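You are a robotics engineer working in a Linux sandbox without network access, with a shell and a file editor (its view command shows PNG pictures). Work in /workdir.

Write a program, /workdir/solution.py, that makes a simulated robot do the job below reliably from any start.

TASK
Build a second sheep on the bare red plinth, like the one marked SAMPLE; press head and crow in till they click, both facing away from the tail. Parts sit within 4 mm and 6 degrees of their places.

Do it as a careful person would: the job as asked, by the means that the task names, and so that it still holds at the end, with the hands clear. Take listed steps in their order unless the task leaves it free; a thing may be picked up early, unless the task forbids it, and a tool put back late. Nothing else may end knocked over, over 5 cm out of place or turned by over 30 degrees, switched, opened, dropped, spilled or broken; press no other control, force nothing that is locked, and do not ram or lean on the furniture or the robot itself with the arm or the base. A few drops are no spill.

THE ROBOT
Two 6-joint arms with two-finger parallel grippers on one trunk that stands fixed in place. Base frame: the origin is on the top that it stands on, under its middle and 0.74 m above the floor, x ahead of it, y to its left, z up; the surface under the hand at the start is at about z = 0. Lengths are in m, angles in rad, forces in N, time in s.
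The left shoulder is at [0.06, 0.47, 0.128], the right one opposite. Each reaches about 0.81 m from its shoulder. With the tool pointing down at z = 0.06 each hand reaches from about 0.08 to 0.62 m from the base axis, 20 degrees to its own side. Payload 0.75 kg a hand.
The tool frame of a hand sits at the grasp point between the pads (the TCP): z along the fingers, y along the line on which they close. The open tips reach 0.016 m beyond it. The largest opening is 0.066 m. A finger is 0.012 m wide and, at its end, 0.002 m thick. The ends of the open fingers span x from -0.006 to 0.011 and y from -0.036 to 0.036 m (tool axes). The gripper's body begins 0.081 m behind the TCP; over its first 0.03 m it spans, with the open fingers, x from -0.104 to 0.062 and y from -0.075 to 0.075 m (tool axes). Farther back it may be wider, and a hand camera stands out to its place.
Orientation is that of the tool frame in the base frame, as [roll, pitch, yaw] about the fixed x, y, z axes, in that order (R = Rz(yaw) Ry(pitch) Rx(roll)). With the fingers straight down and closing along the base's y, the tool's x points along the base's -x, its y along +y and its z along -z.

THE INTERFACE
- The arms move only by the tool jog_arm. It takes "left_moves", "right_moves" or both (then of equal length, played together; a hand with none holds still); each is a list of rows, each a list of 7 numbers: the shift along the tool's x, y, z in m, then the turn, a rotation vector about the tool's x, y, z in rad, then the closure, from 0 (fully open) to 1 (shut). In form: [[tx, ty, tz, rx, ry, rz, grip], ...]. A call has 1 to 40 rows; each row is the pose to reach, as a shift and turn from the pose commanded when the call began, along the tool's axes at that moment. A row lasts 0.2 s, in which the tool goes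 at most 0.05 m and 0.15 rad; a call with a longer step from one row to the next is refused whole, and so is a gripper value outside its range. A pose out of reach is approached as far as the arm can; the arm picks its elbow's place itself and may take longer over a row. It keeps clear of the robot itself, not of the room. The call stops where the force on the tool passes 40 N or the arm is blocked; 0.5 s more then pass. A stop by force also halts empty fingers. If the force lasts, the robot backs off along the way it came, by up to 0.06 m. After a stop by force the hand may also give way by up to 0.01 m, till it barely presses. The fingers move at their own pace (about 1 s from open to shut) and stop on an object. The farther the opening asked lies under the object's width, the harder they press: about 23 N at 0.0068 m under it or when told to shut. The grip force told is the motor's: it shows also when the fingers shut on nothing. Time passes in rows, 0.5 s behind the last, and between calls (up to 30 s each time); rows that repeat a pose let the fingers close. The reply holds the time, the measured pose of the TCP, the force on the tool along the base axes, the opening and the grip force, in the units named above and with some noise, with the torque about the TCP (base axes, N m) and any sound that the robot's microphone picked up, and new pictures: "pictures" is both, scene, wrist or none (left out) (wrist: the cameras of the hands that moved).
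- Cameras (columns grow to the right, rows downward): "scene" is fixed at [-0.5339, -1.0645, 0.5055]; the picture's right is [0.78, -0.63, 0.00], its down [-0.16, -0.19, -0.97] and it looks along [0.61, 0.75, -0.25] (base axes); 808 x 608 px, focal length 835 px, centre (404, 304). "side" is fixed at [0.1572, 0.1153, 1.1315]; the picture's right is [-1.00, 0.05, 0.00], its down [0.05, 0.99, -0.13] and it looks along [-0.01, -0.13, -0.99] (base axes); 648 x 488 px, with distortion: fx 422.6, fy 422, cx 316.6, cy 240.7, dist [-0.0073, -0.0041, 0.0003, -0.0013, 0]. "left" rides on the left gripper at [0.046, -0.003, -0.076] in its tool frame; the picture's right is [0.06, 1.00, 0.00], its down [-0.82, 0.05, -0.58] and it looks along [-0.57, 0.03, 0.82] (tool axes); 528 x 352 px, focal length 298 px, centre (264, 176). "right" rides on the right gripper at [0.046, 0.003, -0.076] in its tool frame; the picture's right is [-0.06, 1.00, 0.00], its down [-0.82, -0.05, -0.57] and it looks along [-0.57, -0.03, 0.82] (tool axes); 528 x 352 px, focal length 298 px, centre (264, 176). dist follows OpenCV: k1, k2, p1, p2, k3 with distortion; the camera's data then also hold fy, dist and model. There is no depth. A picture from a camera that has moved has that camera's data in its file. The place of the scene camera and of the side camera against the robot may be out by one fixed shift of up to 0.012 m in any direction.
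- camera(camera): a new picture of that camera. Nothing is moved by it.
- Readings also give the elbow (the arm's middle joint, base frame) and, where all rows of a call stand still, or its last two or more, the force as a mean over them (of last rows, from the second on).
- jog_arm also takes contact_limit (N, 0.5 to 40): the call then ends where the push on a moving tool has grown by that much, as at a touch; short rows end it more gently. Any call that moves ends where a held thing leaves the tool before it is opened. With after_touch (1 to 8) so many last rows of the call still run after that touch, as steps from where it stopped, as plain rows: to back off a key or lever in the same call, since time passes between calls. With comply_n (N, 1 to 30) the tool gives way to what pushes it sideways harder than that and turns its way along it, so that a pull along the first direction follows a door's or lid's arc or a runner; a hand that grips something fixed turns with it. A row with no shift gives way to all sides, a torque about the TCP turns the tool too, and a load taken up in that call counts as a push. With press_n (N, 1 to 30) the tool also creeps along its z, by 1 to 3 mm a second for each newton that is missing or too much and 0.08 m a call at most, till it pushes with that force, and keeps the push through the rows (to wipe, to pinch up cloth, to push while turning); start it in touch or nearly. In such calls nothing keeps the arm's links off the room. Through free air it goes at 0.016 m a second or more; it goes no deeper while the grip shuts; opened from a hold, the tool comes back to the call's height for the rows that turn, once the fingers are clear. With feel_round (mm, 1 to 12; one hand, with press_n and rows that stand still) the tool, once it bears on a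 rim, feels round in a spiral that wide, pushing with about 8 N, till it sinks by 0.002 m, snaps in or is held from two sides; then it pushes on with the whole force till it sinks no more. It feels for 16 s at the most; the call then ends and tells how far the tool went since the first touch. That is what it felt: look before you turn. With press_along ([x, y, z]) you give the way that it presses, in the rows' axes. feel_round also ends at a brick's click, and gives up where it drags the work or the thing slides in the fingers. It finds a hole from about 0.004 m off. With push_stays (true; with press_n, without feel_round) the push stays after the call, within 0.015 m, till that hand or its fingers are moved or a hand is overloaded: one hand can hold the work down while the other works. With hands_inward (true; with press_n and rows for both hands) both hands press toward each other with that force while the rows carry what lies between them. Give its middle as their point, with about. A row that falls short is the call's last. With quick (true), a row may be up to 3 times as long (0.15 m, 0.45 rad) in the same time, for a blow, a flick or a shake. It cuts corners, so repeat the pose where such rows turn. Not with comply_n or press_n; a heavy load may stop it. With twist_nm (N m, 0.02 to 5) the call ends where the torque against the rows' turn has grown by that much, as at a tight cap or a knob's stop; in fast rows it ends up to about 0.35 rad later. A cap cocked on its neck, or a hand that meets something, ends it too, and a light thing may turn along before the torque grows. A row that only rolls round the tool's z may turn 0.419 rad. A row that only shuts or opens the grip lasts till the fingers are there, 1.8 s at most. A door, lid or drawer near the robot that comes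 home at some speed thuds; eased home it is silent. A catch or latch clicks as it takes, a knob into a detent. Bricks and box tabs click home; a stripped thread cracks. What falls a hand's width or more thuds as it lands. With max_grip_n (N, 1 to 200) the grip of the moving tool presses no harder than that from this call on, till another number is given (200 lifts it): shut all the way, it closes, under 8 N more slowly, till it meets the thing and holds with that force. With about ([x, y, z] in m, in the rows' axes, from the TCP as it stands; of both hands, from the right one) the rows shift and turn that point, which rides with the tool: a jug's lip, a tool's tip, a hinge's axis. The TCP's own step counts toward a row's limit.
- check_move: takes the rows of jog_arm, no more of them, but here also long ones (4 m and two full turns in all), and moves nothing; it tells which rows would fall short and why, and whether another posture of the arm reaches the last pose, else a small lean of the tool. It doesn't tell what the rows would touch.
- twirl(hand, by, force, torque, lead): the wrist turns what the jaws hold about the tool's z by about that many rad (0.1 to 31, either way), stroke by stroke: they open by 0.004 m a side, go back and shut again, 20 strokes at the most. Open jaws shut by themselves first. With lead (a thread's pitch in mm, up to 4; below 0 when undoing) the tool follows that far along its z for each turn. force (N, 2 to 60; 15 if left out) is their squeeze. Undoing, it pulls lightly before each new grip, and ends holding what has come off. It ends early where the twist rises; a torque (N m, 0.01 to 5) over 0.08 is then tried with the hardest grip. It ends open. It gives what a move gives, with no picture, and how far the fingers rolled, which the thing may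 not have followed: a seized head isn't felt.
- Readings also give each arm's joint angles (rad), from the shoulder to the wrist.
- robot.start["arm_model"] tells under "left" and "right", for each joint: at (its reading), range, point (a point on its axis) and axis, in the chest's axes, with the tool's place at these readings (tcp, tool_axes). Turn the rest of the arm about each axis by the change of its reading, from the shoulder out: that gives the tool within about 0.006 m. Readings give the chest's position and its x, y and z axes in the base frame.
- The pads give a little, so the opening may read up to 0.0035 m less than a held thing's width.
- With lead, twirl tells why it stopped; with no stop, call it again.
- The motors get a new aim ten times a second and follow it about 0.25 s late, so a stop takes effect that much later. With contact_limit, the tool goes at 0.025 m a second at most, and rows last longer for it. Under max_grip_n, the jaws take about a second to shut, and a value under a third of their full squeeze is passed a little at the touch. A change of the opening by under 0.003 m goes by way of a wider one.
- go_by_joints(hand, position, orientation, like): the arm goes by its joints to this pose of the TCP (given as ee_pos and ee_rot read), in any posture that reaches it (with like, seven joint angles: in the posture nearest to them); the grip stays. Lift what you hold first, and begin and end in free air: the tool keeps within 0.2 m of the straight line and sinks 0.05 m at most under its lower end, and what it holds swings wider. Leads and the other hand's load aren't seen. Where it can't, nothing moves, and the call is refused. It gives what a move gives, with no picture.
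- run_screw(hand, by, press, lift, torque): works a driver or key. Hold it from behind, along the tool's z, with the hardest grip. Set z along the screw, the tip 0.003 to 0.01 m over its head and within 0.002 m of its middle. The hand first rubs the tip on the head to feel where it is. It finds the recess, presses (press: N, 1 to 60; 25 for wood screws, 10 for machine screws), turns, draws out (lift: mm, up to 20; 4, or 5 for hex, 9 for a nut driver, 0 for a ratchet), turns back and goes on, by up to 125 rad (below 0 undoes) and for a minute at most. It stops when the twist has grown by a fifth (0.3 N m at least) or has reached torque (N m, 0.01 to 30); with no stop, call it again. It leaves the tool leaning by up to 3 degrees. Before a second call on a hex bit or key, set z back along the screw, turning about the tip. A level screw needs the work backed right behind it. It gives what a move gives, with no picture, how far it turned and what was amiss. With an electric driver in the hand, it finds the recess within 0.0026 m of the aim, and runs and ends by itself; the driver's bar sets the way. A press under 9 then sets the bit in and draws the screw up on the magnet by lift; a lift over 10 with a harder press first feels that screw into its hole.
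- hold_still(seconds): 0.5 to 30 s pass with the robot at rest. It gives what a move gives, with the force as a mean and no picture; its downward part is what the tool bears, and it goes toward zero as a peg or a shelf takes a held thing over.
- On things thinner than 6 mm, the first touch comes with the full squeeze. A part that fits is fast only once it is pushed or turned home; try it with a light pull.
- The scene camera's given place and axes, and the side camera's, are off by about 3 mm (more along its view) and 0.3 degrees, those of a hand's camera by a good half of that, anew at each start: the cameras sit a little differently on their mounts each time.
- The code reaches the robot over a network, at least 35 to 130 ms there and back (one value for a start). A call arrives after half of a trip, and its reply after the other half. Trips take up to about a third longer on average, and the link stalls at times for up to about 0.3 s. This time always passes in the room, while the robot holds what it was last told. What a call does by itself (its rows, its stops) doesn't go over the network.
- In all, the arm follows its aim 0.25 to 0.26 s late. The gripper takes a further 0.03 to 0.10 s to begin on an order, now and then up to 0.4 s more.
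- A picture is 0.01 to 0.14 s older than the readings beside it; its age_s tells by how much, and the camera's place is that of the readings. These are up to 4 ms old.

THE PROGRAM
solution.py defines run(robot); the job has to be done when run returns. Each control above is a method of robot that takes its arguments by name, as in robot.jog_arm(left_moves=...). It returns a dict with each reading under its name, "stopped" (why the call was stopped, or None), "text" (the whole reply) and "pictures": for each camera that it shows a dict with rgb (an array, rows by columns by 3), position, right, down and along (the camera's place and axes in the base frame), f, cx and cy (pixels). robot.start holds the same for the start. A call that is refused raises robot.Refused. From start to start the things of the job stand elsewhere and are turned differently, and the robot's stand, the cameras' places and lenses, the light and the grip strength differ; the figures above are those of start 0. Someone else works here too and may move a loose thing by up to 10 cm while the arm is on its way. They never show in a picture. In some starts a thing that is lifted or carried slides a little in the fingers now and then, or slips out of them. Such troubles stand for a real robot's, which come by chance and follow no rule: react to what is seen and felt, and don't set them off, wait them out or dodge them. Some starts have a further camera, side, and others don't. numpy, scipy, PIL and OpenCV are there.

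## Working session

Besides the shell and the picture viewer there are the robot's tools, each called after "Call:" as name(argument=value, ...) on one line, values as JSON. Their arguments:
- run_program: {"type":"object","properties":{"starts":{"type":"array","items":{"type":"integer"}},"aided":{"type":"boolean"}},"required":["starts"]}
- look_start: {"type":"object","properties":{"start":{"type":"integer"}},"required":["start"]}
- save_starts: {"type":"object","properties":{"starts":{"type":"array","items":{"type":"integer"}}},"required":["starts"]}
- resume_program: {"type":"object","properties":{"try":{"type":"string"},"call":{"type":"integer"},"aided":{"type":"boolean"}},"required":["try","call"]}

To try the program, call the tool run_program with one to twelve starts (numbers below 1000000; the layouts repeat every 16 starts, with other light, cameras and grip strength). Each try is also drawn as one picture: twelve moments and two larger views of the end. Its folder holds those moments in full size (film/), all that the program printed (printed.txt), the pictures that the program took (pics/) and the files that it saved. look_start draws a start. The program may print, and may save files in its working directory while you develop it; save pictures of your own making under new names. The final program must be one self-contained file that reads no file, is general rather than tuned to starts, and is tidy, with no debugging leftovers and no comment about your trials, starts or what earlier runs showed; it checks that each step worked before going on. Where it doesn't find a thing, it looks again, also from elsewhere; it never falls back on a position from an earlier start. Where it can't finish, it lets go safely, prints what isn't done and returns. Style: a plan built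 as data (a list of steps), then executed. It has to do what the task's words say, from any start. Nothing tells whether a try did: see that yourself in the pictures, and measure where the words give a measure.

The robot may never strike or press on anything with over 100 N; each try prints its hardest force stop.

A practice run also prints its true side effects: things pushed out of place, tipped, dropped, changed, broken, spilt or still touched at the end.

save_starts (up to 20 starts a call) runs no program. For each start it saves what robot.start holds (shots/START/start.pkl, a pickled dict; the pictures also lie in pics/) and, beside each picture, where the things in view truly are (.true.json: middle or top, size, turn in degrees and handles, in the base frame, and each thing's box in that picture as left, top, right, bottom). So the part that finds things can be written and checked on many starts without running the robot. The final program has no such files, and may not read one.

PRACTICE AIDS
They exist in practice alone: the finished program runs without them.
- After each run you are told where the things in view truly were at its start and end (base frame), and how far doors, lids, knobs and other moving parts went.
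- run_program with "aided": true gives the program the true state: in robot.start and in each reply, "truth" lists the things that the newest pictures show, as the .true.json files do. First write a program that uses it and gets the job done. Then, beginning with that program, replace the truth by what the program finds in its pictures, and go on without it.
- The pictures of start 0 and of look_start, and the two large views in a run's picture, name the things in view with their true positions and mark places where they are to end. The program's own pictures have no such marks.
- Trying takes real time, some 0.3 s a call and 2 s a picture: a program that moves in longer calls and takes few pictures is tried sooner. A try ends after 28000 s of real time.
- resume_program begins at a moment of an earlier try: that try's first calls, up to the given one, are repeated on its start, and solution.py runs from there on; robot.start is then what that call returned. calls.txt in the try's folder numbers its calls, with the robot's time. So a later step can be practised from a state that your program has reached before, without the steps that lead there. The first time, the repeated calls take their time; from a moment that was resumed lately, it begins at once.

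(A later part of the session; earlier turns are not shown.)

Call:
run_program(starts=[65,80,87,88,89,90,91,92,93,94,95,111], aided=true)

```text
start 65: the program ran to its end; ended at 633 s after 424 calls; force stops 0; side effects: none; picture: runs/025_start65/film.png
truly, at the start (base frame, m): red drilled plinth middle [0.181, 0.054, 0.02], turned 76.0 degrees; black dowel leg middle [0.199, 0.266, 0.048], turned -90.0 degrees; black dowel leg middle [0.251, 0.266, 0.048], turned -90.0 degrees; black dowel leg middle [0.199, 0.214, 0.048], turned -90.0 degrees; black dowel leg middle [0.251, 0.214, 0.048], turned -90.0 degrees; woolly sheep body middle [0.258, 0.397, 0.03], turned 32.0 degrees; black sheep head middle [0.244, -0.068, 0.021], turned 135.0 degrees; wooden crow middle [0.307, -0.193, 0.008], turned -57.0 degrees; leaflet middle [0.584, -0.43, 0.133], turned -90.0 degrees; yellow acorn finial middle [0.317, -0.35, 0.175], turned -90.0 degrees; cracked chimney middle [0.265, -0.506, 0.062], turned -89.0 degrees; round lantern roof middle [0.255, -0.35, 0.189], turned -90.0 degrees; white chimney middle [0.255, -0.35, 0.086], turned -90.0 degrees; yellow acorn finial middle [0.224, -0.404, 0.175], turned -90.0 degrees; black candle lantern middle [0.255, -0.35, 0.084], turned -90.0 degrees; scrap tray middle [0.275, -0.64, 0.015], turned -90.0 degrees
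truly, at the end (base frame, m): red drilled plinth middle [0.181, 0.054, 0.02], turned 76.0 degrees; black dowel leg middle [0.176, 0.087, 0.06], turned -149.0 degrees; black dowel leg middle [0.2, 0.081, 0.06], turned -115.0 degrees; black dowel leg middle [0.161, 0.027, 0.06], turned -93.0 degrees; black dowel leg middle [0.185, 0.021, 0.06], turned -115.0 degrees; woolly sheep body middle [0.179, 0.049, 0.115], turned -105.0 degrees; black sheep head middle [0.192, 0.098, 0.162], turned -104.0 degrees; wooden crow middle [0.173, 0.025, 0.162], turned -103.0 degrees; yellow acorn finial middle [0.224, -0.404, 0.175], turned -90.0 degrees; yellow acorn finial middle [0.317, -0.35, 0.175], turned -90.0 degrees; round lantern roof middle [0.255, -0.35, 0.189], turned -90.0 degrees; yellow acorn finial middle [0.224, -0.296, 0.175], turned -90.0 degrees; cracked chimney middle [0.265, -0.506, 0.062], turned -89.0 degrees; white chimney middle [0.255, -0.35, 0.086], turned -90.0 degrees; black candle lantern middle [0.255, -0.35, 0.084], turned -90.0 degrees; leaflet middle [0.584, -0.43, 0.133], turned -90.0 degrees
The second sheep is built.
wall 930

start 80: the program ran to its end; ended at 556 s after 376 calls; force stops 0; side effects: none; picture: runs/025_start80/film.png
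truly, at the start (base frame, m): red drilled plinth middle [0.322, 0.173, 0.02], turned 179.0 degrees; black dowel leg middle [0.199, 0.366, 0.048], turned -90.0 degrees; black dowel leg middle [0.251, 0.366, 0.048], turned -90.0 degrees; black dowel leg middle [0.199, 0.314, 0.048], turned -90.0 degrees; black dowel leg middle [0.251, 0.314, 0.048], turned -90.0 degrees; woolly sheep body middle [0.4, 0.369, 0.03], turned -97.0 degrees; black sheep head middle [0.103, -0.097, 0.012], turned -7.0 degrees; wooden crow middle [0.149, 0.069, 0.009], turned 65.0 degrees; cracked chimney middle [0.265, -0.405, 0.062], turned -90.0 degrees; yellow acorn finial middle [0.317, -0.25, 0.175], turned -90.0 degrees; yellow acorn finial middle [0.224, -0.304, 0.175], turned -90.0 degrees; scrap tray middle [0.275, -0.54, 0.015], turned -90.0 degrees; leaflet middle [0.584, -0.33, 0.133], turned -90.0 degrees; round lantern roof middle [0.255, -0.25, 0.189], turned -90.0 degrees; white chimney middle [0.255, -0.25, 0.086], turned -90.0 degrees; black candle lantern middle [0.255, -0.25, 0.084], turned -90.0 degrees
truly, at the end (base frame, m): red drilled plinth middle [0.322, 0.173, 0.02], turned 179.0 degrees; black dowel leg middle [0.291, 0.186, 0.06], turned -103.0 degrees; black dowel leg middle [0.353, 0.185, 0.06], turned -103.0 degrees; black dowel leg middle [0.291, 0.161, 0.06], turned -85.0 degrees; black dowel leg middle [0.353, 0.16, 0.06], turned -124.0 degrees; woolly sheep body middle [0.317, 0.173, 0.115], turned 179.0 degrees; black sheep head middle [0.367, 0.172, 0.162], turned 179.0 degrees; wooden crow middle [0.292, 0.173, 0.162], turned -180.0 degrees; yellow acorn finial middle [0.224, -0.304, 0.175], turned -90.0 degrees; yellow acorn finial middle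 [0.317, -0.25, 0.175], turned -90.0 degrees; cracked chimney middle [0.265, -0.405, 0.062], turned -90.0 degrees; round lantern roof middle [0.255, -0.25, 0.189], turned -90.0 degrees; scrap tray middle [0.275, -0.54, 0.015], turned -90.0 degrees; yellow acorn finial middle [0.224, -0.196, 0.175], turned -90.0 degrees; white chimney middle [0.255, -0.25, 0.086], turned -90.0 degrees; leaflet middle [0.584, -0.33, 0.133], turned -90.0 degrees
put the crow in place: the crow is not where it was
The second sheep is built.
wall 765

start 87: the program ran to its end; ended at 586 s after 425 calls; force stops 0; side effects: none; picture: runs/025_start87/film.png
truly, at the start (base frame, m): red drilled plinth middle [0.386, 0.063, 0.02], turned 101.0 degrees; black dowel leg middle [0.249, 0.316, 0.048], turned -90.0 degrees; black dowel leg middle [0.301, 0.316, 0.048], turned -90.0 degrees; black dowel leg middle [0.249, 0.264, 0.048], turned -90.0 degrees; black dowel leg middle [0.301, 0.264, 0.048], turned -90.0 degrees; woolly sheep body middle [0.233, 0.144, 0.03], turned 90.0 degrees; black sheep head middle [0.197, -0.073, 0.012], turned 120.0 degrees; wooden crow middle [0.466, -0.07, 0.009], turned 167.0 degrees; cracked chimney middle [0.315, -0.455, 0.062], turned -90.0 degrees; yellow acorn finial middle [0.274, -0.354, 0.175], turned -90.0 degrees; yellow acorn finial middle [0.367, -0.3, 0.175], turned -90.0 degrees; round lantern roof middle [0.305, -0.3, 0.189], turned -90.0 degrees; white chimney middle [0.305, -0.3, 0.086], turned -90.0 degrees; scrap tray middle [0.325, -0.59, 0.015], turned -90.0 degrees; yellow acorn finial middle [0.274, -0.246, 0.175], turned -90.0 degrees; black candle lantern middle [0.305, -0.3, 0.084], turned -90.0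 degrees
truly, at the end (base frame, m): red drilled plinth middle [0.386, 0.063, 0.02], turned 101.0 degrees; black dowel leg middle [0.404, 0.034, 0.06], turned -112.0 degrees; black dowel leg middle [0.38, 0.03, 0.06], turned -47.0 degrees; black dowel leg middle [0.392, 0.095, 0.06], turned -91.0 degrees; black dowel leg middle [0.368, 0.091, 0.06], turned -79.0 degrees; woolly sheep body middle [0.386, 0.057, 0.115], turned -79.0 degrees; black sheep head middle [0.377, 0.107, 0.162], turned -80.0 degrees; wooden crow middle [0.391, 0.033, 0.162], turned -80.0 degrees; yellow acorn finial middle [0.274, -0.354, 0.175], turned -90.0 degrees; yellow acorn finial middle [0.367, -0.3, 0.175], turned -90.0 degrees; round lantern roof middle [0.305, -0.3, 0.189], turned -90.0 degrees; cracked chimney middle [0.315, -0.455, 0.062], turned -90.0 degrees; yellow acorn finial middle [0.274, -0.246, 0.175], turned -90.0 degrees; white chimney middle [0.305, -0.3, 0.086], turned -90.0 degrees; scrap tray middle [0.325, -0.59, 0.015], turned -90.0 degrees; black candle lantern middle [0.305, -0.3, 0.084], turned -90.0 degrees
The second sheep is built.
wall 822

start 88: the program ran to its end; ended at 692 s after 458 calls; force stops 0; side effects: none; picture: runs/025_start88/film.png
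truly, at the start (base frame, m): red drilled plinth middle [0.274, 0.186, 0.02], turned 97.0 degrees; black dowel leg middle [0.199, 0.366, 0.048], turned -90.0 degrees; black dowel leg middle [0.251, 0.366, 0.048], turned -90.0 degrees; black dowel leg middle [0.199, 0.314, 0.048], turned -90.0 degrees; black dowel leg middle [0.251, 0.314, 0.048], turned -90.0 degrees; woolly sheep body middle [0.366, 0.407, 0.03], turned 75.0 degrees; black sheep head middle [0.103, 0.049, 0.012], turned -46.0 degrees; wooden crow middle [0.281, -0.077, 0.014], turned 108.0 degrees; cracked chimney middle [0.265, -0.405, 0.062], turned -90.0 degrees; yellow acorn finial middle [0.317, -0.25, 0.175], turned -90.0 degrees; yellow acorn finial middle [0.224, -0.304, 0.175], turned -90.0 degrees; scrap tray middle [0.275, -0.54, 0.015], turned -90.0 degrees; leaflet middle [0.584, -0.33, 0.133], turned -90.0 degrees; round lantern roof middle [0.255, -0.25, 0.189], turned -90.0 degrees; white chimney middle [0.255, -0.25, 0.086], turned -90.0 degrees; black candle lantern middle [0.255, -0.25, 0.084], turned -90.0 degrees
truly, at the end (base frame, m): red drilled plinth middle [0.274, 0.186, 0.02], turned 97.0 degrees; black dowel leg middle [0.283, 0.218, 0.06], turned -95.0 degrees; black dowel leg middle [0.29, 0.157, 0.06], turned -116.0 degrees; black dowel leg middle [0.258, 0.215, 0.06], turned -98.0 degrees; black dowel leg middle [0.265, 0.154, 0.06], turned -65.0 degrees; woolly sheep body middle [0.274, 0.191, 0.115], turned 97.0 degrees; black sheep head middle [0.279, 0.142, 0.163], turned 96.0 degrees; wooden crow middle [0.271, 0.216, 0.162], turned 96.0 degrees; yellow acorn finial middle [0.224, -0.304, 0.175], turned -90.0 degrees; yellow acorn finial middle [0.317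, -0.25, 0.175], turned -90.0 degrees; cracked chimney middle [0.265, -0.405, 0.062], turned -90.0 degrees; round lantern roof middle [0.255, -0.25, 0.189], turned -90.0 degrees; scrap tray middle [0.275, -0.54, 0.015], turned -90.0 degrees; yellow acorn finial middle [0.224, -0.196, 0.175], turned -90.0 degrees; white chimney middle [0.255, -0.25, 0.086], turned -90.0 degrees; black candle lantern middle [0.255, -0.25, 0.084], turned -90.0 degrees
lay the crow ready: the crow slipped out
lay the crow ready: the right arm was stopped: stopped in row 2 (right hand): the held thing left the tool; the commanded pose is now the measured one
put the body in place: the body is not where it was
The second sheep is built.
wall 960

start 89: the program ran to its end; ended at 576 s after 406 calls; force stops 0; side effects: none; picture: runs/025_start89/film.png
truly, at the start (base frame, m): red drilled plinth middle [0.227, 0.066, 0.02], turned 176.0 degrees; black dowel leg middle [0.249, 0.316, 0.048], turned -90.0 degrees; black dowel leg middle [0.301, 0.316, 0.048], turned -90.0 degrees; black dowel leg middle [0.249, 0.264, 0.048], turned -90.0 degrees; black dowel leg middle [0.301, 0.264, 0.048], turned -90.0 degrees; woolly sheep body middle [0.435, 0.203, 0.03], turned -60.0 degrees; black sheep head middle [0.204, 0.249, 0.012], turned 144.0 degrees; wooden crow middle [0.212, -0.077, 0.008], turned 63.0 degrees; cracked chimney middle [0.315, -0.455, 0.062], turned -90.0 degrees; yellow acorn finial middle [0.274, -0.354, 0.175], turned -90.0 degrees; yellow acorn finial middle [0.367, -0.3, 0.175], turned -90.0 degrees; round lantern roof middle [0.305, -0.3, 0.189], turned -90.0 degrees; white chimney middle [0.305, -0.3, 0.086], turned -90.0 degrees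; scrap tray middle [0.325, -0.59, 0.015], turned -90.0 degrees; yellow acorn finial middle [0.274, -0.246, 0.175], turned -90.0 degrees; black candle lantern middle [0.305, -0.3, 0.084], turned -90.0 degrees
truly, at the end (base frame, m): red drilled plinth middle [0.227, 0.066, 0.02], turned 176.0 degrees; black dowel leg middle [0.197, 0.081, 0.06], turned -129.0 degrees; black dowel leg middle [0.259, 0.077, 0.06], turned -127.0 degrees; black dowel leg middle [0.195, 0.056, 0.06], turned -107.0 degrees; black dowel leg middle [0.257, 0.052, 0.06], turned -152.0 degrees; woolly sheep body middle [0.232, 0.066, 0.115], turned -4.0 degrees; black sheep head middle [0.182, 0.07, 0.162], turned -6.0 degrees; wooden crow middle [0.257, 0.064, 0.162], turned -4.0 degrees; yellow acorn finial middle [0.274, -0.354, 0.175], turned -90.0 degrees; yellow acorn finial middle [0.367, -0.3, 0.175], turned -90.0 degrees; round lantern roof middle [0.305, -0.3, 0.189], turned -90.0 degrees; cracked chimney middle [0.315, -0.455, 0.062], turned -90.0 degrees; yellow acorn finial middle [0.274, -0.246, 0.175], turned -90.0 degrees; white chimney middle [0.305, -0.3, 0.086], turned -90.0 degrees; scrap tray middle [0.325, -0.59, 0.015], turned -90.0 degrees; black candle lantern middle [0.305, -0.3, 0.084], turned -90.0 degrees
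put the head in place: the left arm was stopped: stopped in row 8 (left hand): the held thing left the tool; the commanded pose is now the measured one
put the head in place: the left arm was stopped: stopped in row 13 (left hand): the held thing left the tool; the commanded pose is now the measured one
The second sheep is built.
wall 772

start 90: the program ran to its end; ended at 615 s after 440 calls; force stops 0; side effects: none; picture: runs/025_start90/film.png
truly, at the start (base frame, m): red drilled plinth middle [0.154, 0.084, 0.02], turned 0.0 degrees; black dowel leg middle [0.249, 0.316, 0.048], turned -90.0 degrees; black dowel leg middle [0.301, 0.316, 0.048], turned -90.0 degrees; black dowel leg middle [0.249, 0.264, 0.048], turned -90.0 degrees; black dowel leg middle [0.301, 0.264, 0.048], turned -90.0 degrees; woolly sheep body middle [0.442, 0.113, 0.03], turned -87.0 degrees; black sheep head middle [0.427, -0.09, 0.018], turned 96.0 degrees; wooden crow middle [0.286, 0.072, 0.009], turned 85.0 degrees; yellow acorn finial middle [0.274, -0.246, 0.175], turned -90.0 degrees; round lantern roof middle [0.305, -0.3, 0.189], turned -90.0 degrees; yellow acorn finial middle [0.367, -0.3, 0.175], turned -90.0 degrees; white chimney middle [0.305, -0.3, 0.086], turned -90.0 degrees; finished sample sheep middle [0.554, 0.088, 0.097], turned -87.0 degrees; yellow acorn finial middle [0.274, -0.354, 0.175], turned -90.0 degrees; black candle lantern middle [0.305, -0.3, 0.084], turned -90.0 degrees
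truly, at the end (base frame, m): red drilled plinth middle [0.154, 0.084, 0.02], turned 0.0 degrees; black dowel leg middle [0.122, 0.071, 0.06], turned -137.0 degrees; black dowel leg middle [0.122, 0.096, 0.06], turned -137.0 degrees; black dowel leg middle [0.184, 0.071, 0.06], turned -166.0 degrees; black dowel leg middle [0.185, 0.096, 0.06], turned -122.0 degrees; woolly sheep body middle [0.148, 0.084, 0.115], turned 180.0 degrees; black sheep head middle [0.198, 0.083, 0.163], turned 179.0 degrees; wooden crow middle [0.123, 0.084, 0.162], turned 178.0 degrees; yellow acorn finial middle [0.274, -0.354, 0.175], turned -90.0 degrees; yellow acorn finial middle [0.367, -0.3, 0.175], turned -90.0 degrees; round lantern roof middle [0.305, -0.3, 0.189], turned -90.0 degrees; cracked chimney middle [0.315, -0.455, 0.062], turned -90.0 degrees; yellow acorn finial middle [0.274, -0.246, 0.175], turned -90.0 degrees; white chimney middle [0.305, -0.3, 0.086], turned -90.0 degrees; scrap tray middle [0.325, -0.59, 0.015], turned -90.0 degrees; black candle lantern middle [0.305, -0.3, 0.084], turned -90.0 degrees
put the head in place: the left arm was stopped: stopped in row 1 (left hand): the held thing left the tool; the commanded pose is now the measured one
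The second sheep is built.
wall 827

start 91: the program ran to its end; ended at 480 s after 365 calls; force stops 0; side effects: none; picture: runs/025_start91/film.png
truly, at the start (base frame, m): red drilled plinth middle [0.189, 0.092, 0.02], turned 90.0 degrees; black dowel leg middle [0.249, 0.266, 0.048], turned -90.0 degrees; black dowel leg middle [0.301, 0.266, 0.048], turned -90.0 degrees; black dowel leg middle [0.249, 0.214, 0.048], turned -90.0 degrees; black dowel leg middle [0.301, 0.214, 0.048], turned -90.0 degrees; woolly sheep body middle [0.46, 0.243, 0.03], turned -169.0 degrees; black sheep head middle [0.297, 0.009, 0.012], turned 165.0 degrees; wooden crow middle [0.392, 0.127, 0.008], turned 33.0 degrees; yellow acorn finial middle [0.367, -0.35, 0.175], turned -90.0 degrees; yellow acorn finial middle [0.274, -0.404, 0.175], turned -90.0 degrees; round lantern roof middle [0.305, -0.35, 0.189], turned -90.0 degrees; cracked chimney middle [0.315, -0.505, 0.062], turned -90.0 degrees; white chimney middle [0.305, -0.35, 0.086], turned -90.0 degrees; yellow acorn finial middle [0.274, -0.296, 0.175], turned -90.0 degrees; black candle lantern middle [0.305, -0.35, 0.084], turned -90.0 degrees; leaflet middle [0.634, -0.43, 0.133], turned -90.0 degrees
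truly, at the end (base frame, m): red drilled plinth middle [0.186, 0.091, 0.02], turned 88.0 degrees; black dowel leg middle [0.2, 0.122, 0.06], turned -104.0 degrees; black dowel leg middle [0.198, 0.06, 0.06], turned -126.0 degrees; black dowel leg middle [0.175, 0.123, 0.06], turned -103.0 degrees; black dowel leg middle [0.173, 0.061, 0.06], turned -102.0 degrees; woolly sheep body middle [0.187, 0.097, 0.115], turned 88.0 degrees; black sheep head middle [0.184, 0.046, 0.162], turned 86.0 degrees; wooden crow middle [0.187, 0.121, 0.162], turned 88.0 degrees; yellow acorn finial middle [0.274, -0.404, 0.175], turned -90.0 degrees; yellow acorn finial middle [0.367, -0.35, 0.175], turned -90.0 degrees; round lantern roof middle [0.305, -0.35, 0.189], turned -90.0 degrees; yellow acorn finial middle [0.274, -0.296, 0.175], turned -90.0 degrees; cracked chimney middle [0.315, -0.505, 0.062], turned -90.0 degrees; white chimney middle [0.305, -0.35, 0.086], turned -90.0 degrees; black candle lantern middle [0.305, -0.35, 0.084], turned -90.0 degrees; scrap tray middle [0.325, -0.64, 0.015], turned -90.0 degrees
lay the head ready: the head slipped out
The second sheep is built.
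wall 656

start 92: the program ran to its end; ended at 611 s after 415 calls; force stops 0; side effects: none; picture: runs/025_start92/film.png
truly, at the start (base frame, m): red drilled plinth middle [0.413, 0.286, 0.02], turned 180.0 degrees; black dowel leg middle [0.249, 0.266, 0.048], turned -90.0 degrees; black dowel leg middle [0.301, 0.266, 0.048], turned -90.0 degrees; black dowel leg middle [0.249, 0.214, 0.048], turned -90.0 degrees; black dowel leg middle [0.301, 0.214, 0.048], turned -90.0 degrees; woolly sheep body middle [0.339, 0.023, 0.03], turned -71.0 degrees; black sheep head middle [0.312, -0.143, 0.041], turned -108.0 degrees; wooden crow middle [0.172, 0.134, 0.008], turned 94.0 degrees; yellow acorn finial middle [0.367, -0.35, 0.175], turned -90.0 degrees; yellow acorn finial middle [0.274, -0.404, 0.175], turned -90.0 degrees; round lantern roof middle [0.305, -0.35, 0.189], turned -90.0 degrees; cracked chimney middle [0.315, -0.505, 0.062], turned -90.0 degrees; white chimney middle [0.305, -0.35, 0.086], turned -90.0 degrees; yellow acorn finial middle [0.274, -0.296, 0.175], turned -90.0 degrees; black candle lantern middle [0.305, -0.35, 0.084], turned -90.0 degrees; leaflet middle [0.634, -0.43, 0.133], turned -90.0 degrees
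truly, at the end (base frame, m): red drilled plinth middle [0.413, 0.286, 0.02], turned 180.0 degrees; black dowel leg middle [0.382, 0.299, 0.06], turned -79.0 degrees; black dowel leg middle [0.444, 0.298, 0.06], turned -78.0 degrees; black dowel leg middle [0.382, 0.274, 0.06], turned -79.0 degrees; black dowel leg middle [0.444, 0.273, 0.06], turned -124.0 degrees; woolly sheep body middle [0.419, 0.286, 0.115], turned -1.0 degrees; black sheep head middle [0.369, 0.287, 0.162], turned -4.0 degrees; wooden crow middle [0.443, 0.285, 0.162], turned 0.0 degrees; yellow acorn finial middle [0.274, -0.404, 0.175], turned -90.0 degrees; yellow acorn finial middle [0.367, -0.35, 0.175], turned -90.0 degrees; round lantern roof middle [0.305, -0.35, 0.189], turned -90.0 degrees; yellow acorn finial middle [0.274, -0.296, 0.175], turned -90.0 degrees; cracked chimney middle [0.315, -0.505, 0.062], turned -90.0 degrees; white chimney middle [0.305, -0.35, 0.086], turned -90.0 degrees; black candle lantern middle [0.305, -0.35, 0.084], turned -90.0 degrees; scrap tray middle [0.325, -0.64, 0.015], turned -90.0 degrees
The second sheep is built.
wall 871

start 93: the program ran to its end; ended at 618 s after 430 calls; force stops 0; side effects: none; picture: runs/025_start93/film.png
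truly, at the start (base frame, m): red drilled plinth middle [0.356, 0.107, 0.02], turned -172.0 degrees; black dowel leg middle [0.249, 0.266, 0.048], turned -90.0 degrees; black dowel leg middle [0.301, 0.266, 0.048], turned -90.0 degrees; black dowel leg middle [0.249, 0.214, 0.048], turned -90.0 degrees; black dowel leg middle [0.301, 0.214, 0.048], turned -90.0 degrees; woolly sheep body middle [0.551, 0.191, 0.03], turned 148.0 degrees; black sheep head middle [0.186, -0.207, 0.012], turned -64.0 degrees; wooden crow middle [0.399, -0.141, 0.009], turned 0.0 degrees; yellow acorn finial middle [0.274, -0.296, 0.175], turned -90.0 degrees; finished sample sheep middle [0.559, 0.005, 0.097], turned -92.0 degrees; round lantern roof middle [0.305, -0.35, 0.189], turned -90.0 degrees; yellow acorn finial middle [0.367, -0.35, 0.175], turned -90.0 degrees; white chimney middle [0.305, -0.35, 0.086], turned -90.0 degrees; yellow acorn finial middle [0.274, -0.404, 0.175], turned -90.0 degrees; black candle lantern middle [0.305, -0.35, 0.084], turned -90.0 degrees
truly, at the end (base frame, m): red drilled plinth middle [0.356, 0.107, 0.02], turned -172.0 degrees; black dowel leg middle [0.324, 0.115, 0.06], turned -94.0 degrees; black dowel leg middle [0.386, 0.124, 0.06], turned -96.0 degrees; black dowel leg middle [0.328, 0.091, 0.06], turned -97.0 degrees; black dowel leg middle [0.389, 0.099, 0.06], turned -129.0 degrees; woolly sheep body middle [0.351, 0.107, 0.115], turned -172.0 degrees; black sheep head middle [0.401, 0.113, 0.162], turned -174.0 degrees; wooden crow middle [0.327, 0.103, 0.162], turned -173.0 degrees; yellow acorn finial middle [0.274, -0.404, 0.175], turned -90.0 degrees; yellow acorn finial middle [0.367, -0.35, 0.175], turned -90.0 degrees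; round lantern roof middle [0.305, -0.35, 0.189], turned -90.0 degrees; yellow acorn finial middle [0.274, -0.296, 0.175], turned -90.0 degrees; cracked chimney middle [0.315, -0.505, 0.062], turned -90.0 degrees; white chimney middle [0.305, -0.35, 0.086], turned -90.0 degrees; black candle lantern middle [0.305, -0.35, 0.084], turned -90.0 degrees; scrap tray middle [0.325, -0.64, 0.015], turned -90.0 degrees
The second sheep is built.
wall 834

start 94: the program ran to its end; ended at 650 s after 442 calls; force stops 0; side effects: none; picture: runs/025_start94/film.png
truly, at the start (base frame, m): red drilled plinth middle [0.133, 0.256, 0.02], turned 82.0 degrees; black dowel leg middle [0.249, 0.366, 0.048], turned -90.0 degrees; black dowel leg middle [0.301, 0.366, 0.048], turned -90.0 degrees; black dowel leg middle [0.249, 0.314, 0.048], turned -90.0 degrees; black dowel leg middle [0.301, 0.314, 0.048], turned -90.0 degrees; woolly sheep body middle [0.423, 0.208, 0.03], turned 54.0 degrees; black sheep head middle [0.186, 0.037, 0.012], turned 45.0 degrees; wooden crow middle [0.303, -0.109, 0.009], turned -18.0 degrees; cracked chimney middle [0.315, -0.405, 0.062], turned -90.0 degrees; yellow acorn finial middle [0.274, -0.304, 0.175], turned -90.0 degrees; scrap tray middle [0.325, -0.54, 0.015], turned -90.0 degrees; yellow acorn finial middle [0.367, -0.25, 0.175], turned -90.0 degrees; round lantern roof middle [0.305, -0.25, 0.189], turned -90.0 degrees; white chimney middle [0.305, -0.25, 0.086], turned -90.0 degrees; leaflet middle [0.634, -0.33, 0.133], turned -90.0 degrees; black candle lantern middle [0.305, -0.25, 0.084], turned -90.0 degrees
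truly, at the end (base frame, m): red drilled plinth middle [0.133, 0.256, 0.02], turned 82.0 degrees; black dowel leg middle [0.116, 0.227, 0.06], turned -146.0 degrees; black dowel leg middle [0.124, 0.288, 0.06], turned -143.0 degrees; black dowel leg middle [0.141, 0.224, 0.06], turned -110.0 degrees; black dowel leg middle [0.149, 0.285, 0.06], turned -103.0 degrees; woolly sheep body middle [0.134, 0.261, 0.115], turned 82.0 degrees; black sheep head middle [0.127, 0.211, 0.162], turned 83.0 degrees; wooden crow middle [0.137, 0.285, 0.162], turned 82.0 degrees; yellow acorn finial middle [0.274, -0.304, 0.175], turned -90.0 degrees; cracked chimney middle [0.315, -0.405, 0.062], turned -90.0 degrees; yellow acorn finial middle [0.367, -0.25, 0.175], turned -90.0 degrees; round lantern roof middle [0.305, -0.25, 0.189], turned -90.0 degrees; yellow acorn finial middle [0.274, -0.196, 0.175], turned -90.0 degrees; scrap tray middle [0.325, -0.54, 0.015], turned -90.0 degrees; white chimney middle [0.305, -0.25, 0.086], turned -90.0 degrees; black candle lantern middle [0.305, -0.25, 0.084], turned -90.0 degrees
put the body in place: the body is not where it was
The second sheep is built.
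wall 889

start 95: the program ran to its end; ended at 491 s after 370 calls; force stops 0; side effects: none; picture: runs/025_start95/film.png
truly, at the start (base frame, m): red drilled plinth middle [0.375, 0.105, 0.02], turned 25.0 degrees; black dowel leg middle [0.249, 0.266, 0.048], turned -90.0 degrees; black dowel leg middle [0.301, 0.266, 0.048], turned -90.0 degrees; black dowel leg middle [0.249, 0.214, 0.048], turned -90.0 degrees; black dowel leg middle [0.301, 0.214, 0.048], turned -90.0 degrees; woolly sheep body middle [0.467, 0.279, 0.03], turned -173.0 degrees; black sheep head middle [0.155, 0.189, 0.012], turned -167.0 degrees; wooden crow middle [0.187, -0.166, 0.009], turned 70.0 degrees; yellow acorn finial middle [0.367, -0.35, 0.175], turned -90.0 degrees; yellow acorn finial middle [0.274, -0.404, 0.175], turned -90.0 degrees; round lantern roof middle [0.305, -0.35, 0.189], turned -90.0 degrees; cracked chimney middle [0.315, -0.505, 0.062], turned -90.0 degrees; white chimney middle [0.305, -0.35, 0.086], turned -90.0 degrees; yellow acorn finial middle [0.274, -0.296, 0.175], turned -90.0 degrees; black candle lantern middle [0.305, -0.35, 0.084], turned -90.0 degrees; leaflet middle [0.634, -0.43, 0.133], turned -90.0 degrees
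truly, at the end (base frame, m): red drilled plinth middle [0.375, 0.105, 0.02], turned 25.0 degrees; black dowel leg middle [0.398, 0.129, 0.06], turned -79.0 degrees; black dowel leg middle [0.408, 0.106, 0.06], turned -98.0 degrees; black dowel leg middle [0.341, 0.103, 0.06], turned -99.0 degrees; black dowel leg middle [0.352, 0.081, 0.06], turned -98.0 degrees; woolly sheep body middle [0.37, 0.103, 0.115], turned -155.0 degrees; black sheep head middle [0.416, 0.123, 0.162], turned -157.0 degrees; wooden crow middle [0.348, 0.092, 0.162], turned -155.0 degrees; yellow acorn finial middle [0.274, -0.404, 0.175], turned -90.0 degrees; yellow acorn finial middle [0.367, -0.35, 0.175], turned -90.0 degrees; round lantern roof middle [0.305, -0.35, 0.189], turned -90.0 degrees; yellow acorn finial middle [0.274, -0.296, 0.175], turned -90.0 degrees; cracked chimney middle [0.315, -0.505, 0.062], turned -90.0 degrees; white chimney middle [0.305, -0.35, 0.086], turned -90.0 degrees; black candle lantern middle [0.305, -0.35, 0.084], turned -90.0 degrees; scrap tray middle [0.325, -0.64, 0.015], turned -90.0 degrees
put the crow in place: the crow slipped out
The second sheep is built.
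wall 703

start 111: the program ran to its end; ended at 588 s after 419 calls; force stops 0; side effects: none; picture: runs/025_start111/film.png
truly, at the start (base frame, m): red drilled plinth middle [0.375, 0.105, 0.02], turned 25.0 degrees; black dowel leg middle [0.249, 0.266, 0.048], turned -90.0 degrees; black dowel leg middle [0.301, 0.266, 0.048], turned -90.0 degrees; black dowel leg middle [0.249, 0.214, 0.048], turned -90.0 degrees; black dowel leg middle [0.301, 0.214, 0.048], turned -90.0 degrees; woolly sheep body middle [0.467, 0.279, 0.03], turned -173.0 degrees; black sheep head middle [0.155, 0.189, 0.012], turned -167.0 degrees; wooden crow middle [0.187, -0.166, 0.009], turned 70.0 degrees; yellow acorn finial middle [0.367, -0.35, 0.175], turned -90.0 degrees; yellow acorn finial middle [0.274, -0.404, 0.175], turned -90.0 degrees; round lantern roof middle [0.305, -0.35, 0.189], turned -90.0 degrees; cracked chimney middle [0.315, -0.505, 0.062], turned -90.0 degrees; white chimney middle [0.305, -0.35, 0.086], turned -90.0 degrees; yellow acorn finial middle [0.274, -0.296, 0.175], turned -90.0 degrees; black candle lantern middle [0.305, -0.35, 0.084], turned -90.0 degrees; leaflet middle [0.634, -0.43, 0.133], turned -90.0 degrees
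truly, at the end (base frame, m): red drilled plinth middle [0.375, 0.105, 0.02], turned 25.0 degrees; black dowel leg middle [0.341, 0.103, 0.06], turned -101.0 degrees; black dowel leg middle [0.397, 0.129, 0.06], turned -98.0 degrees; black dowel leg middle [0.352, 0.081, 0.06], turned -99.0 degrees; black dowel leg middle [0.408, 0.106, 0.06], turned -97.0 degrees; woolly sheep body middle [0.37, 0.103, 0.115], turned -155.0 degrees; black sheep head middle [0.416, 0.124, 0.162], turned -155.0 degrees; wooden crow middle [0.347, 0.092, 0.162], turned -156.0 degrees; yellow acorn finial middle [0.274, -0.404, 0.175], turned -90.0 degrees; yellow acorn finial middle [0.367, -0.35, 0.175], turned -90.0 degrees; round lantern roof middle [0.305, -0.35, 0.189], turned -90.0 degrees; yellow acorn finial middle [0.274, -0.296, 0.175], turned -90.0 degrees; cracked chimney middle [0.315, -0.505, 0.062], turned -90.0 degrees; white chimney middle [0.305, -0.35, 0.086], turned -90.0 degrees; black candle lantern middle [0.305, -0.35, 0.084], turned -90.0 degrees; scrap tray middle [0.325, -0.64, 0.015], turned -90.0 degrees
put the head in place: the left arm was stopped: stopped in row 7 (left hand): the held thing left the tool; the commanded pose is now the measured one
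The second sheep is built.
wall 779
```

```bash
cd /workdir; cp -r src src_v9; for r in runs/025_*; do echo "$r snaps $(grep -c 'heard: snap' $r/trace.txt) $(grep heard $r/trace.txt | grep -v snap | tr '\n' ' ') $(grep VERDICT $r/trace.txt | cut -d' ' -f3-)"; done; for s in 80 88 91 95; do echo == $s; grep -B7 -A8 PRINT runs/025_start$s/trace.txt | grep -v 'second sheep' | cut -c1-150 | head -45; done
```

```text
runs/025_start111 snaps 2  l[ 32 -13 60] l[-30 -12 60] l[31 12 60] l[-30 13 60] b[ 5 0 115]y-180t0 h[-45 0 162]y0t0 c[ 31 0 162]y-1t0
runs/025_start65 snaps 2  l[-31 -13 60] l[-31 11 60] l[ 31 -12 60] l[31 12 60] b[ 5 -1 115]y179t0 h[-45 -1 162]y1t1 c[ 30 0 162]y2t0
runs/025_start80 snaps 2  l[ 31 -12 60] l[-31 -13 60] l[31 13 60] l[-31 12 60] b[ 5 0 115]y0t0 h[-45 0 162]y0t0 c[ 30 1 162]y1t0
runs/025_start87 snaps 2  l[32 12 60] l[ 31 -12 60] l[-30 12 60] l[-31 -12 60] b[ 6 -1 115]y-180t0 h[-45 0 162]y-1t0 c[ 30 -1 162]y-1t0
runs/025_start88 snaps 2  l[ 31 -13 60] l[-31 -12 60] l[31 12 60] l[-31 13 60] b[ 5 -1 115]y0t0 h[-44 0 163]y-1t1 c[ 30 -1 162]y-1t0
runs/025_start89 snaps 2  l[-31 13 60] l[31 13 60] l[-31 -12 60] l[ 31 -12 60] b[ 5 0 115]y-180t0 h[-45 1 162]y-2t0 c[ 30 0 162]y0t0
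runs/025_start90 snaps 2  l[32 13 60] l[ 32 -12 60] l[-30 13 60] l[-31 -12 60] b[ 6 0 115]y-180t0 h[-44 1 163]y-1t1 c[ 31 0 162]y-2t0
runs/025_start91 snaps 2  l[ 31 -13 60] l[-31 -13 60] l[32 12 60] l[-30 12 60] b[ 6 -1 115]y0t0 h[-45 0 162]y-2t0 c[ 30 0 162]y0t0
runs/025_start92 snaps 2  l[-31 12 60] l[31 13 60] l[-31 -13 60] l[ 31 -12 60] b[ 6 0 115]y179t0 h[-44 0 162]y-3t0 c[ 30 0 162]y1t0
runs/025_start93 snaps 2  l[ 31 -12 60] l[-32 -13 60] l[30 12 60] l[-32 13 60] b[ 5 -1 115]y0t0 h[-45 0 162]y-2t0 c[ 29 0 162]y-1t0
runs/025_start94 snaps 2  l[-31 13 60] l[30 13 60] l[-31 -12 60] l[ 31 -12 60] b[ 5 0 115]y0t0 h[-45 0 162]y1t1 c[ 29 0 162]y0t0
runs/025_start95 snaps 2  l[-31 -12 60] l[-30 13 60] l[ 32 -13 60] l[31 12 60] b[ 5 0 115]y-180t0 h[-45 1 162]y-2t0 c[ 30 0 162]y0t0
== 80
c280 heard: snap
c282 --- 11 put the crow in place (call 282)
c286 search rack -
c286 search crow s=0.77/192 m=0.79 at [147.  68.  10.] tilt 88
c286 grip crow 8.3s right cost 2.01 w16/25 at [ 0. -3.  4.] slope 75 tilt 18
c290 crow s=0.78/294 m=0.78 [0.3 0.  0.7] [-0.5  0.5  0.2]
c297 crow s=0.23/45 m=0.17 [ 0.1 -4.   0.7] [-2.6  1.3  1.2]
c297 PRINT put the crow in place: the crow is not where it was
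c297 --- 12 recover (call 297)
c299 --- 13 put the crow in place (call 299)
c303 search crow s=0.79/188 m=0.79 at [149.  69.   9.] tilt 88
c303 grip crow 9.2s left cost 1.97 w16/30 at [ 0. -1.  3.] slope 70 tilt 18
c307 crow s=0.79/308 m=0.76 [-0.   0.2 -0.2] [0.9 0.3 0.5]
c313 crow s=0.73/187 m=0.68 [-0.2  0.3 -0. ] [0.9 0.2 0.1]
c319 grasped crow gap 14.8
c321 crow* s=0.83/173 m=0.82 [-0.5 -3.4  7.8] [ 0.3 -0.1  0.6]
--
c364 sits crow [0.2 0.1 0.8][-0.   0.3  1.1] home=False
c364 --- 15 press the crow home (call 364)
c366 body s=0.88/181 m=0.00 [-0.1  0.1  0.2] [-0.  -0.2 -0.1]
c366 crow s=0.78/98 m=0.81 [ 0.1  0.2 -0.2] [-0.4  0.1  0.2]
c366 sits crow [-0.1  0.2  0.9][0.1 0.5 1. ] home=False
c370 heard: snap
c372 --- 16 clear the hands (call 372)
c374 --- 17 end (call 374)
c376 VERDICT l[ 31 -12 60] l[-31 -13 60] l[31 13 60] l[-31 12 60] b[ 5 0 115]y0t0 h[-45 0 162]y0t0 c[ 30 1 162]y1t0
== 88
c62 search crow s=0.55/48 m=0.63 at [295. -81.  35.] tilt 95
c66 search crow s=0.56/119 m=0.45 at [289. -76.  14.] tilt 81
c66 grip crow 1.0s NONE
c66 grip crow 20.7s right cost 3.23 w17/26 at [15. -1. 40.] slope 77 tilt 5
c69 crow s=0.69/215 m=0.65 [ 2.2  0.2 -1.2] [0.4 0.3 0.3]
c74 crow s=0.78/112 m=0.76 [ 0.6 -0.2  0.3] [ 0.2  0.8 -0.7]
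c81 grasped crow gap 15.8
c83 PRINT lay the crow ready: the crow slipped out
c83 --- 4 recover (call 83)
c84 PRINT lay the crow ready: the right arm was stopped: stopped in row 2 (right hand): the held thing left the tool; the commanded pose is now the me
c84 --- 5 recover (call 84)
c88 --- 6 lay the crow ready (call 88)
c92 search crow s=0.74/172 m=0.70 at [296. -81.  13.] tilt 81
c92 grip crow 0.9s NONE
c92 grip crow 11.0s right cost 3.19 w17/26 at [15. -1. 40.] slope 79 tilt 2
c95 crow s=0.73/230 m=0.68 [-0.1  0.1  0.1] [-0.1  0.5 -0.7]
c100 crow s=0.79/119 m=0.76 [ 0.3 -0.3  0.1] [-0.   0.4 -0. ]
c102 grasped crow gap 16.0
--
c272 lower goal -1 got 0.4 F[ 2. -0. 15.]
c277 plinth s=0.90/165 m=0.15 [-0.   0.  -0.1] [ 0.1 -0.1 -0.1]
c277 leg s=0.71/23 m=0.71 [-0.3 -0.   0.1] [ 0.  -0.  -0.1]
c277 sits leg [0. 0. 0.][0. 0. 0.] home=True
c277 --- 12 put the body in place (call 277)
c277 grip body 0.1s left cost 0.66 w57/66 at [ 0.  0. 35.] slope 0 tilt 0
c280 body s=0.07/15 m=0.00 [-0.  -0.2 -1.5] [-2.2  5.3  1.1]
c280 PRINT put the body in place: the body is not where it was
c280 --- 13 recover (call 280)
c281 --- 14 put the body in place (call 281)
c285 search body -
c287 search body s=0.70/34 m=0.00 at [448. 403.  58.] tilt 59
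c291 search body s=0.92/296 m=0.90 at [467. 395.  31.] tilt 0
c291 grip body 0.1s left cost 0.65 w57/66 at [ 0.  0. 35.] slope 0 tilt 0
c294 body s=0.93/483 m=0.94 [-0.1  0.1  0. ] [-0.1  0.1 -0.9]
c303 body s=0.81/162 m=0.93 [-0.3  0.1 -0.1] [ 0.1 -0.3  0.3]
--
c446 sits crow [0.2 0.1 0.4][ 0.1  0.  -0.5] home=False
c446 --- 19 press the crow home (call 446)
c448 body s=0.83/166 m=0.00 [-0.1 -0.2 -0.2] [-0.2  0.   0.3]
c448 crow s=0.82/105 m=0.81 [-0.4  0.6  0.3] [ 0.1 -0.1  0.5]
c448 sits crow [ 0.3 -0.1  0.9][-0.3  0.6 -0.2] home=False
c452 heard: snap
c454 --- 20 clear the hands (call 454)
c456 --- 21 end (call 456)
c458 VERDICT l[ 31 -13 60] l[-31 -12 60] l[31 12 60] l[-31 13 60] b[ 5 -1 115]y0t0 h[-44 0 163]y-1t1 c[ 30 -1 162]y-1t0
== 91
c24 search block s=0.57/51 m=0.50 at [ 305. -119.   12.] tilt 0
c26 search head s=0.90/186 m=0.91 at [295.  10.  13.] tilt 67
c26 grip head 2.7s NONE
c26 grip head 4.6s left cost 2.45 w22/31 at [-2. -3. 10.] slope 70 tilt 12
c30 head s=0.89/291 m=0.92 [-0.4  0.5 -0. ] [-1.7  0.2 -0.9]
c38 head s=0.75/99 m=0.84 [-0.2  0.2  0.1] [0.2 0.1 0.9]
c40 grasped head gap 20.2
c42 PRINT lay the head ready: the head slipped out
c42 --- 3 recover (call 42)
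c43 --- 4 lay the head ready (call 43)
c47 search block -
c47 search head s=0.86/183 m=0.91 at [292.   9.  20.] tilt 115
c47 grip head 1.2s left cost 1.27 w22/36 at [-1. -1.  9.] slope 70 tilt 45
c47 --- 5 lay the crow ready (call 47)
c51 search crow s=0.79/196 m=0.79 at [388. 129.   8.] tilt 88
c51 grip crow 1.3s left cost 2.14 w16/25 at [-0. -3.  3.] slope 75 tilt 18
--
c351 sits crow [ 0.1 -0.   0.5][-0.  -0.1  0.2] home=False
c351 --- 15 press the crow home (call 351)
c353 body s=0.86/169 m=0.00 [ 0.1 -0.1 -0.1] [-0.2  0.4 -0.3]
c353 crow s=0.74/95 m=0.72 [0.  0.6 0.5] [-0.3 -0.2  0.5]
c353 sits crow [-0.3 -0.2  1. ][-0.   0.5  0.7] home=False
c359 heard: snap
c361 --- 16 clear the hands (call 361)
c363 --- 17 end (call 363)
c365 VERDICT l[ 31 -13 60] l[-31 -13 60] l[32 12 60] l[-30 12 60] b[ 6 -1 115]y0t0 h[-45 0 162]y-2t0 c[ 30 0 162]y0t0
== 95
c300 --- 12 put the crow in place (call 300)
c304 search block -
c304 search crow s=0.79/195 m=0.81 at [ 185. -168.   11.] tilt 89
c304 grip crow 2.0s right cost 1.60 w16/30 at [-0. -1.  2.] slope 75 tilt 14
c308 crow s=0.80/309 m=0.82 [0.7 0.1 0.5] [ 0.1  2.1 -0.9]
c314 crow s=0.71/161 m=0.70 [0.1 0.3 0.6] [ 0.6  0.3 -0.3]
c316 grasped crow gap 15.0
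c318 PRINT put the crow in place: the crow slipped out
c318 --- 13 recover (call 318)
c319 --- 14 put the crow in place (call 319)
c323 search crow s=0.82/197 m=0.82 at [ 175. -163.    8.] tilt 87
c323 grip crow 1.8s right cost 1.29 w16/30 at [ 0. -1.  3.] slope 70 tilt 17
c326 crow s=0.80/308 m=0.79 [0.2 0.3 0.3] [-0.6 -0.1  0. ]
c330 crow s=0.74/175 m=0.75 [-0.2  0.1  0.3] [ 0.2  0.3 -0.1]
c332 grasped crow gap 14.7
c334 crow* s=0.78/168 m=0.81 [-0.5  0.8  1.2] [-0.1 -0.3  0.4]
--
c353 sits crow [0.2 0.5 1.1][-0.  -0.5  0. ] home=False
c353 --- 15 press the crow home (call 353)
c356 body s=0.86/179 m=0.00 [-0.2  0.4 -0.1] [ 1.1  2.6 -2.5]
c356 crow s=0.78/100 m=0.76 [0.3 1.  0.2] [-0.4 -0.4  0.2]
c356 sits crow [-0.2  0.1  1.3][0.3 0.5 0.3] home=False
c364 heard: snap
c366 --- 16 clear the hands (call 366)
c368 --- 17 end (call 368)
c370 VERDICT l[-31 -12 60] l[-30 13 60] l[ 32 -13 60] l[31 12 60] b[ 5 0 115]y-180t0 h[-45 1 162]y-2t0 c[ 30 0 162]y0t0
```

View /workdir/runs/025_start90/film.png

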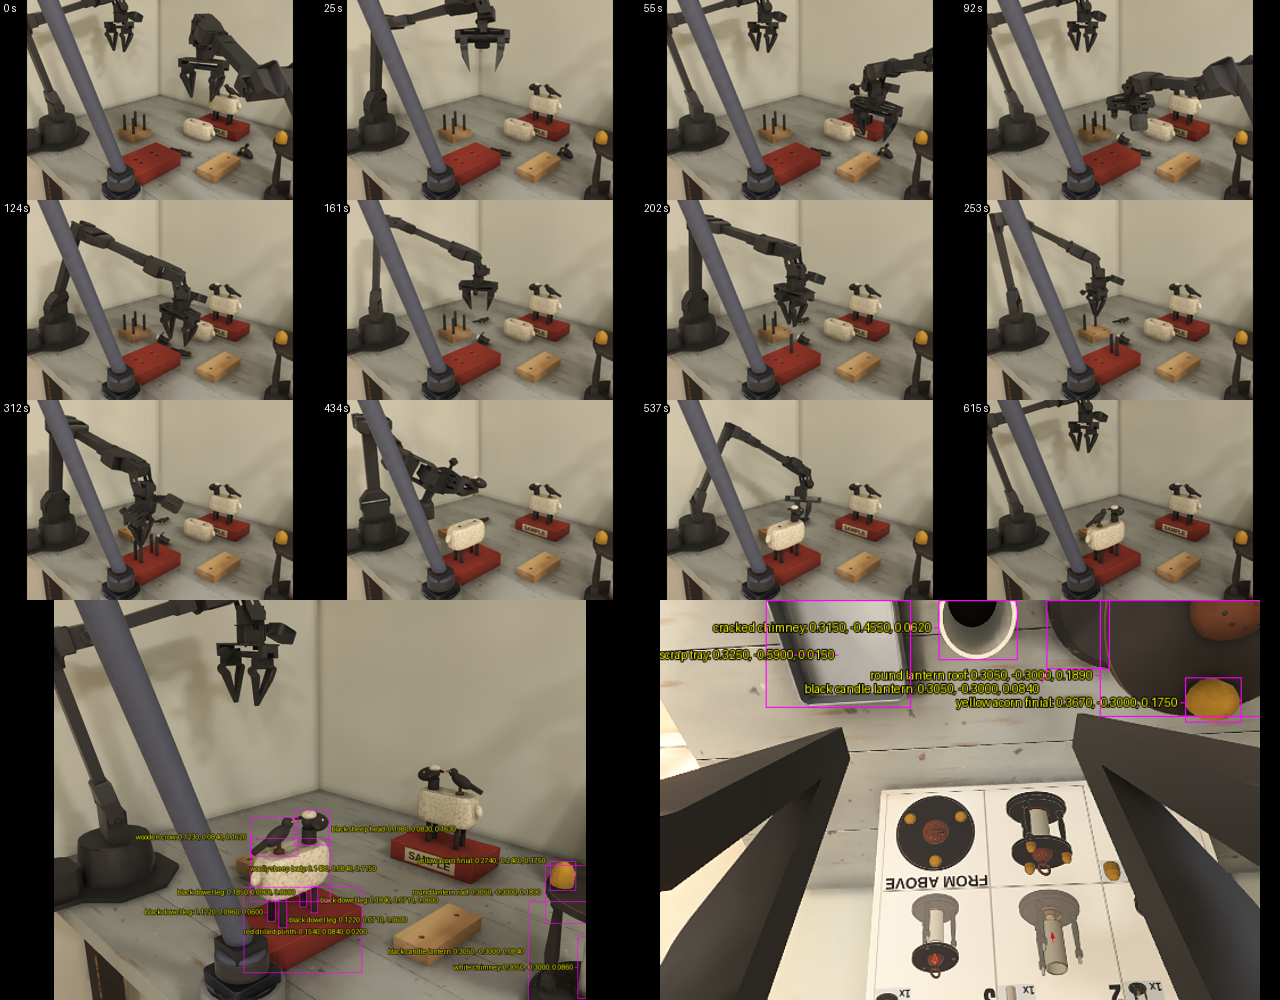

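```bash
cd /workdir; cat ex/feas.py; cat src/a_geometry.py | head -60; cat build.py
```

```text
# feas.py SEED N: planning-only feasibility of fitting, turning and pressing head and crow at random plinth places
from lib import *
exec(open('/workdir/ex/dev.py').read())
L=load('017_start6'); R=DEV['robot']=Replayer(L); C=pickle.load(open('/workdir/runs/017_start6/checks.pkl','rb'))
rng=np.random.default_rng(int(sys.argv[1]))
class Got(Exception): pass
def stop(*a,**k):
    f=sys._getframe(1); raise Got(dict(f.f_locals))
for n in range(int(sys.argv[2])):
    B=thaw(C[4][2],R); W=B.world; B.grasp=B.travel=stop
    while True:
        x,y,a=rng.uniform(.12,.44),rng.uniform(.03,.3),rng.uniform(-np.pi,np.pi); T=pose(rz(a),(x,y,0))
        if Space(W,B.left,[W.plinth,W.body,W.head,W.crow],floor=-1).thing_clearance(PLINTH,T)>0.015: break
    if n<int(sys.argv[2])//2:
        while True:
            x,y,a=rng.uniform(.37,.44),rng.uniform(.03,.1),rng.uniform(-np.pi,np.pi); T=pose(rz(a),(x,y,0))
            if Space(W,B.left,[W.plinth,W.body,W.head,W.crow],floor=-1).thing_clearance(PLINTH,T)>0.015: break
    W.plinth.T=T; W.head.T=W.crow.T=None
    for t in W.legs+[W.body]: t.T,t.on,t.home=t.seat,t.host,True
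    out=f"{x*1e3:.0f} {y*1e3:.0f} {np.degrees(a):.0f}"
    for t in (W.head,W.crow):
        # lay it at a free spot, find the fitting grip
        t.on=None; t.T=shift(.3,.4,.5); S=free_spots(W,t); S.sort(key=lambda s:s[1]); S=[s for s in S if s[1]<S[0][1]+1e-9]
        t.T=shift(z=-2*MM)@S[rng.integers(len(S))][0]
        c,arm,g=B.fitting_grip(t)
        if not arm: out+=f" | {t.name} NOGRIP"; yaw=1.5
        else:
            goal=best_goal(W,arm,t,g,inv(g.T),B.seats(t))[1]; yaw=heading(inv(W.place(t))@goal)
            out+=f" | {t.name} {arm.hand[0]} {c:.1f} s{np.degrees(angle(-g.T[:3,2],UP)):.0f} yaw {np.degrees(yaw):.0f}"
        t.on=t.host
        for k in range(6):
            t.T=t.seat@pose(rz(yaw),UP*JOINTS[t.name].proud*MM)
            if faces_ahead(t): break
            try: B.face(t)
            except Got as e: d=e.args[0]; yaw=d['goal']; out+=f" >{np.degrees(yaw):.0f}{d['arm'].hand[0]}({d['grip'].cost:.1f})"
            except Setback as e: out+=' NOTURN'; yaw=0
        try: B.press(t)
        except Got as e: d=e.args[0]; out+=f" p{d['arm'].hand[0]}{np.degrees(angle(-d['tips'][:3,2],UP)):.0f}"
        except Setback: out+=' NOPRESS'
        t.T,t.home=t.seat,True
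    builtins.print(out,flush=True)
"""Builds a second sheep on the bare plinth: four legs, the body, the head and the crow.

Things are found by fitting their shapes to the pictures of the hand cameras, which also calibrates the arms.
The plan (plan_for) is a list of steps, each with a test for being done; execute works through it.
"""
import contextlib
import functools
import heapq
import itertools
import re
from collections import Counter
from dataclasses import dataclass, replace

import cv2
import numpy as np
from scipy.spatial import ConvexHull, cKDTree
from scipy.spatial.transform import Rotation

MM = 0.001
DEG = np.pi / 180
UP = np.array([0.0, 0.0, 1.0])


class Setback(Exception):
    """A step did not work; it may be tried again after a new look."""


# ---------------------------------------------------------------- geometry

def turn(vector):
    return Rotation.from_rotvec(vector).as_matrix()


def rotvec(R):
    return Rotation.from_matrix(R).as_rotvec()


def rx(a):
    c, s = np.cos(a), np.sin(a)
    return np.array([[1, 0, 0], [0, c, -s], [0, s, c]])


def ry(a):
    c, s = np.cos(a), np.sin(a)
    return np.array([[c, 0, s], [0, 1, 0], [-s, 0, c]])


def rz(a):
    c, s = np.cos(a), np.sin(a)
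    return np.array([[c, -s, 0], [s, c, 0], [0, 0, 1]])


def pose(R=np.eye(3), p=(0, 0, 0)):
    T = np.eye(4)
    T[:3, :3], T[:3, 3] = R, p
    return T


def shift(x=0.0, y=0.0, z=0.0):
    return pose(p=(x, y, z))
import glob,sys
# build.py [experiment file]: all of src (plus the experiment) -> solution.py
s=''.join(open(f).read() for f in sorted(glob.glob('/workdir/src/*.py')))
for f in sys.argv[1:]: s+='\n\n'+open(f).read()
open('/workdir/solution.py','w').write(s); compile(s,'solution.py','exec'); print(s.count('\n'),'lines')
```

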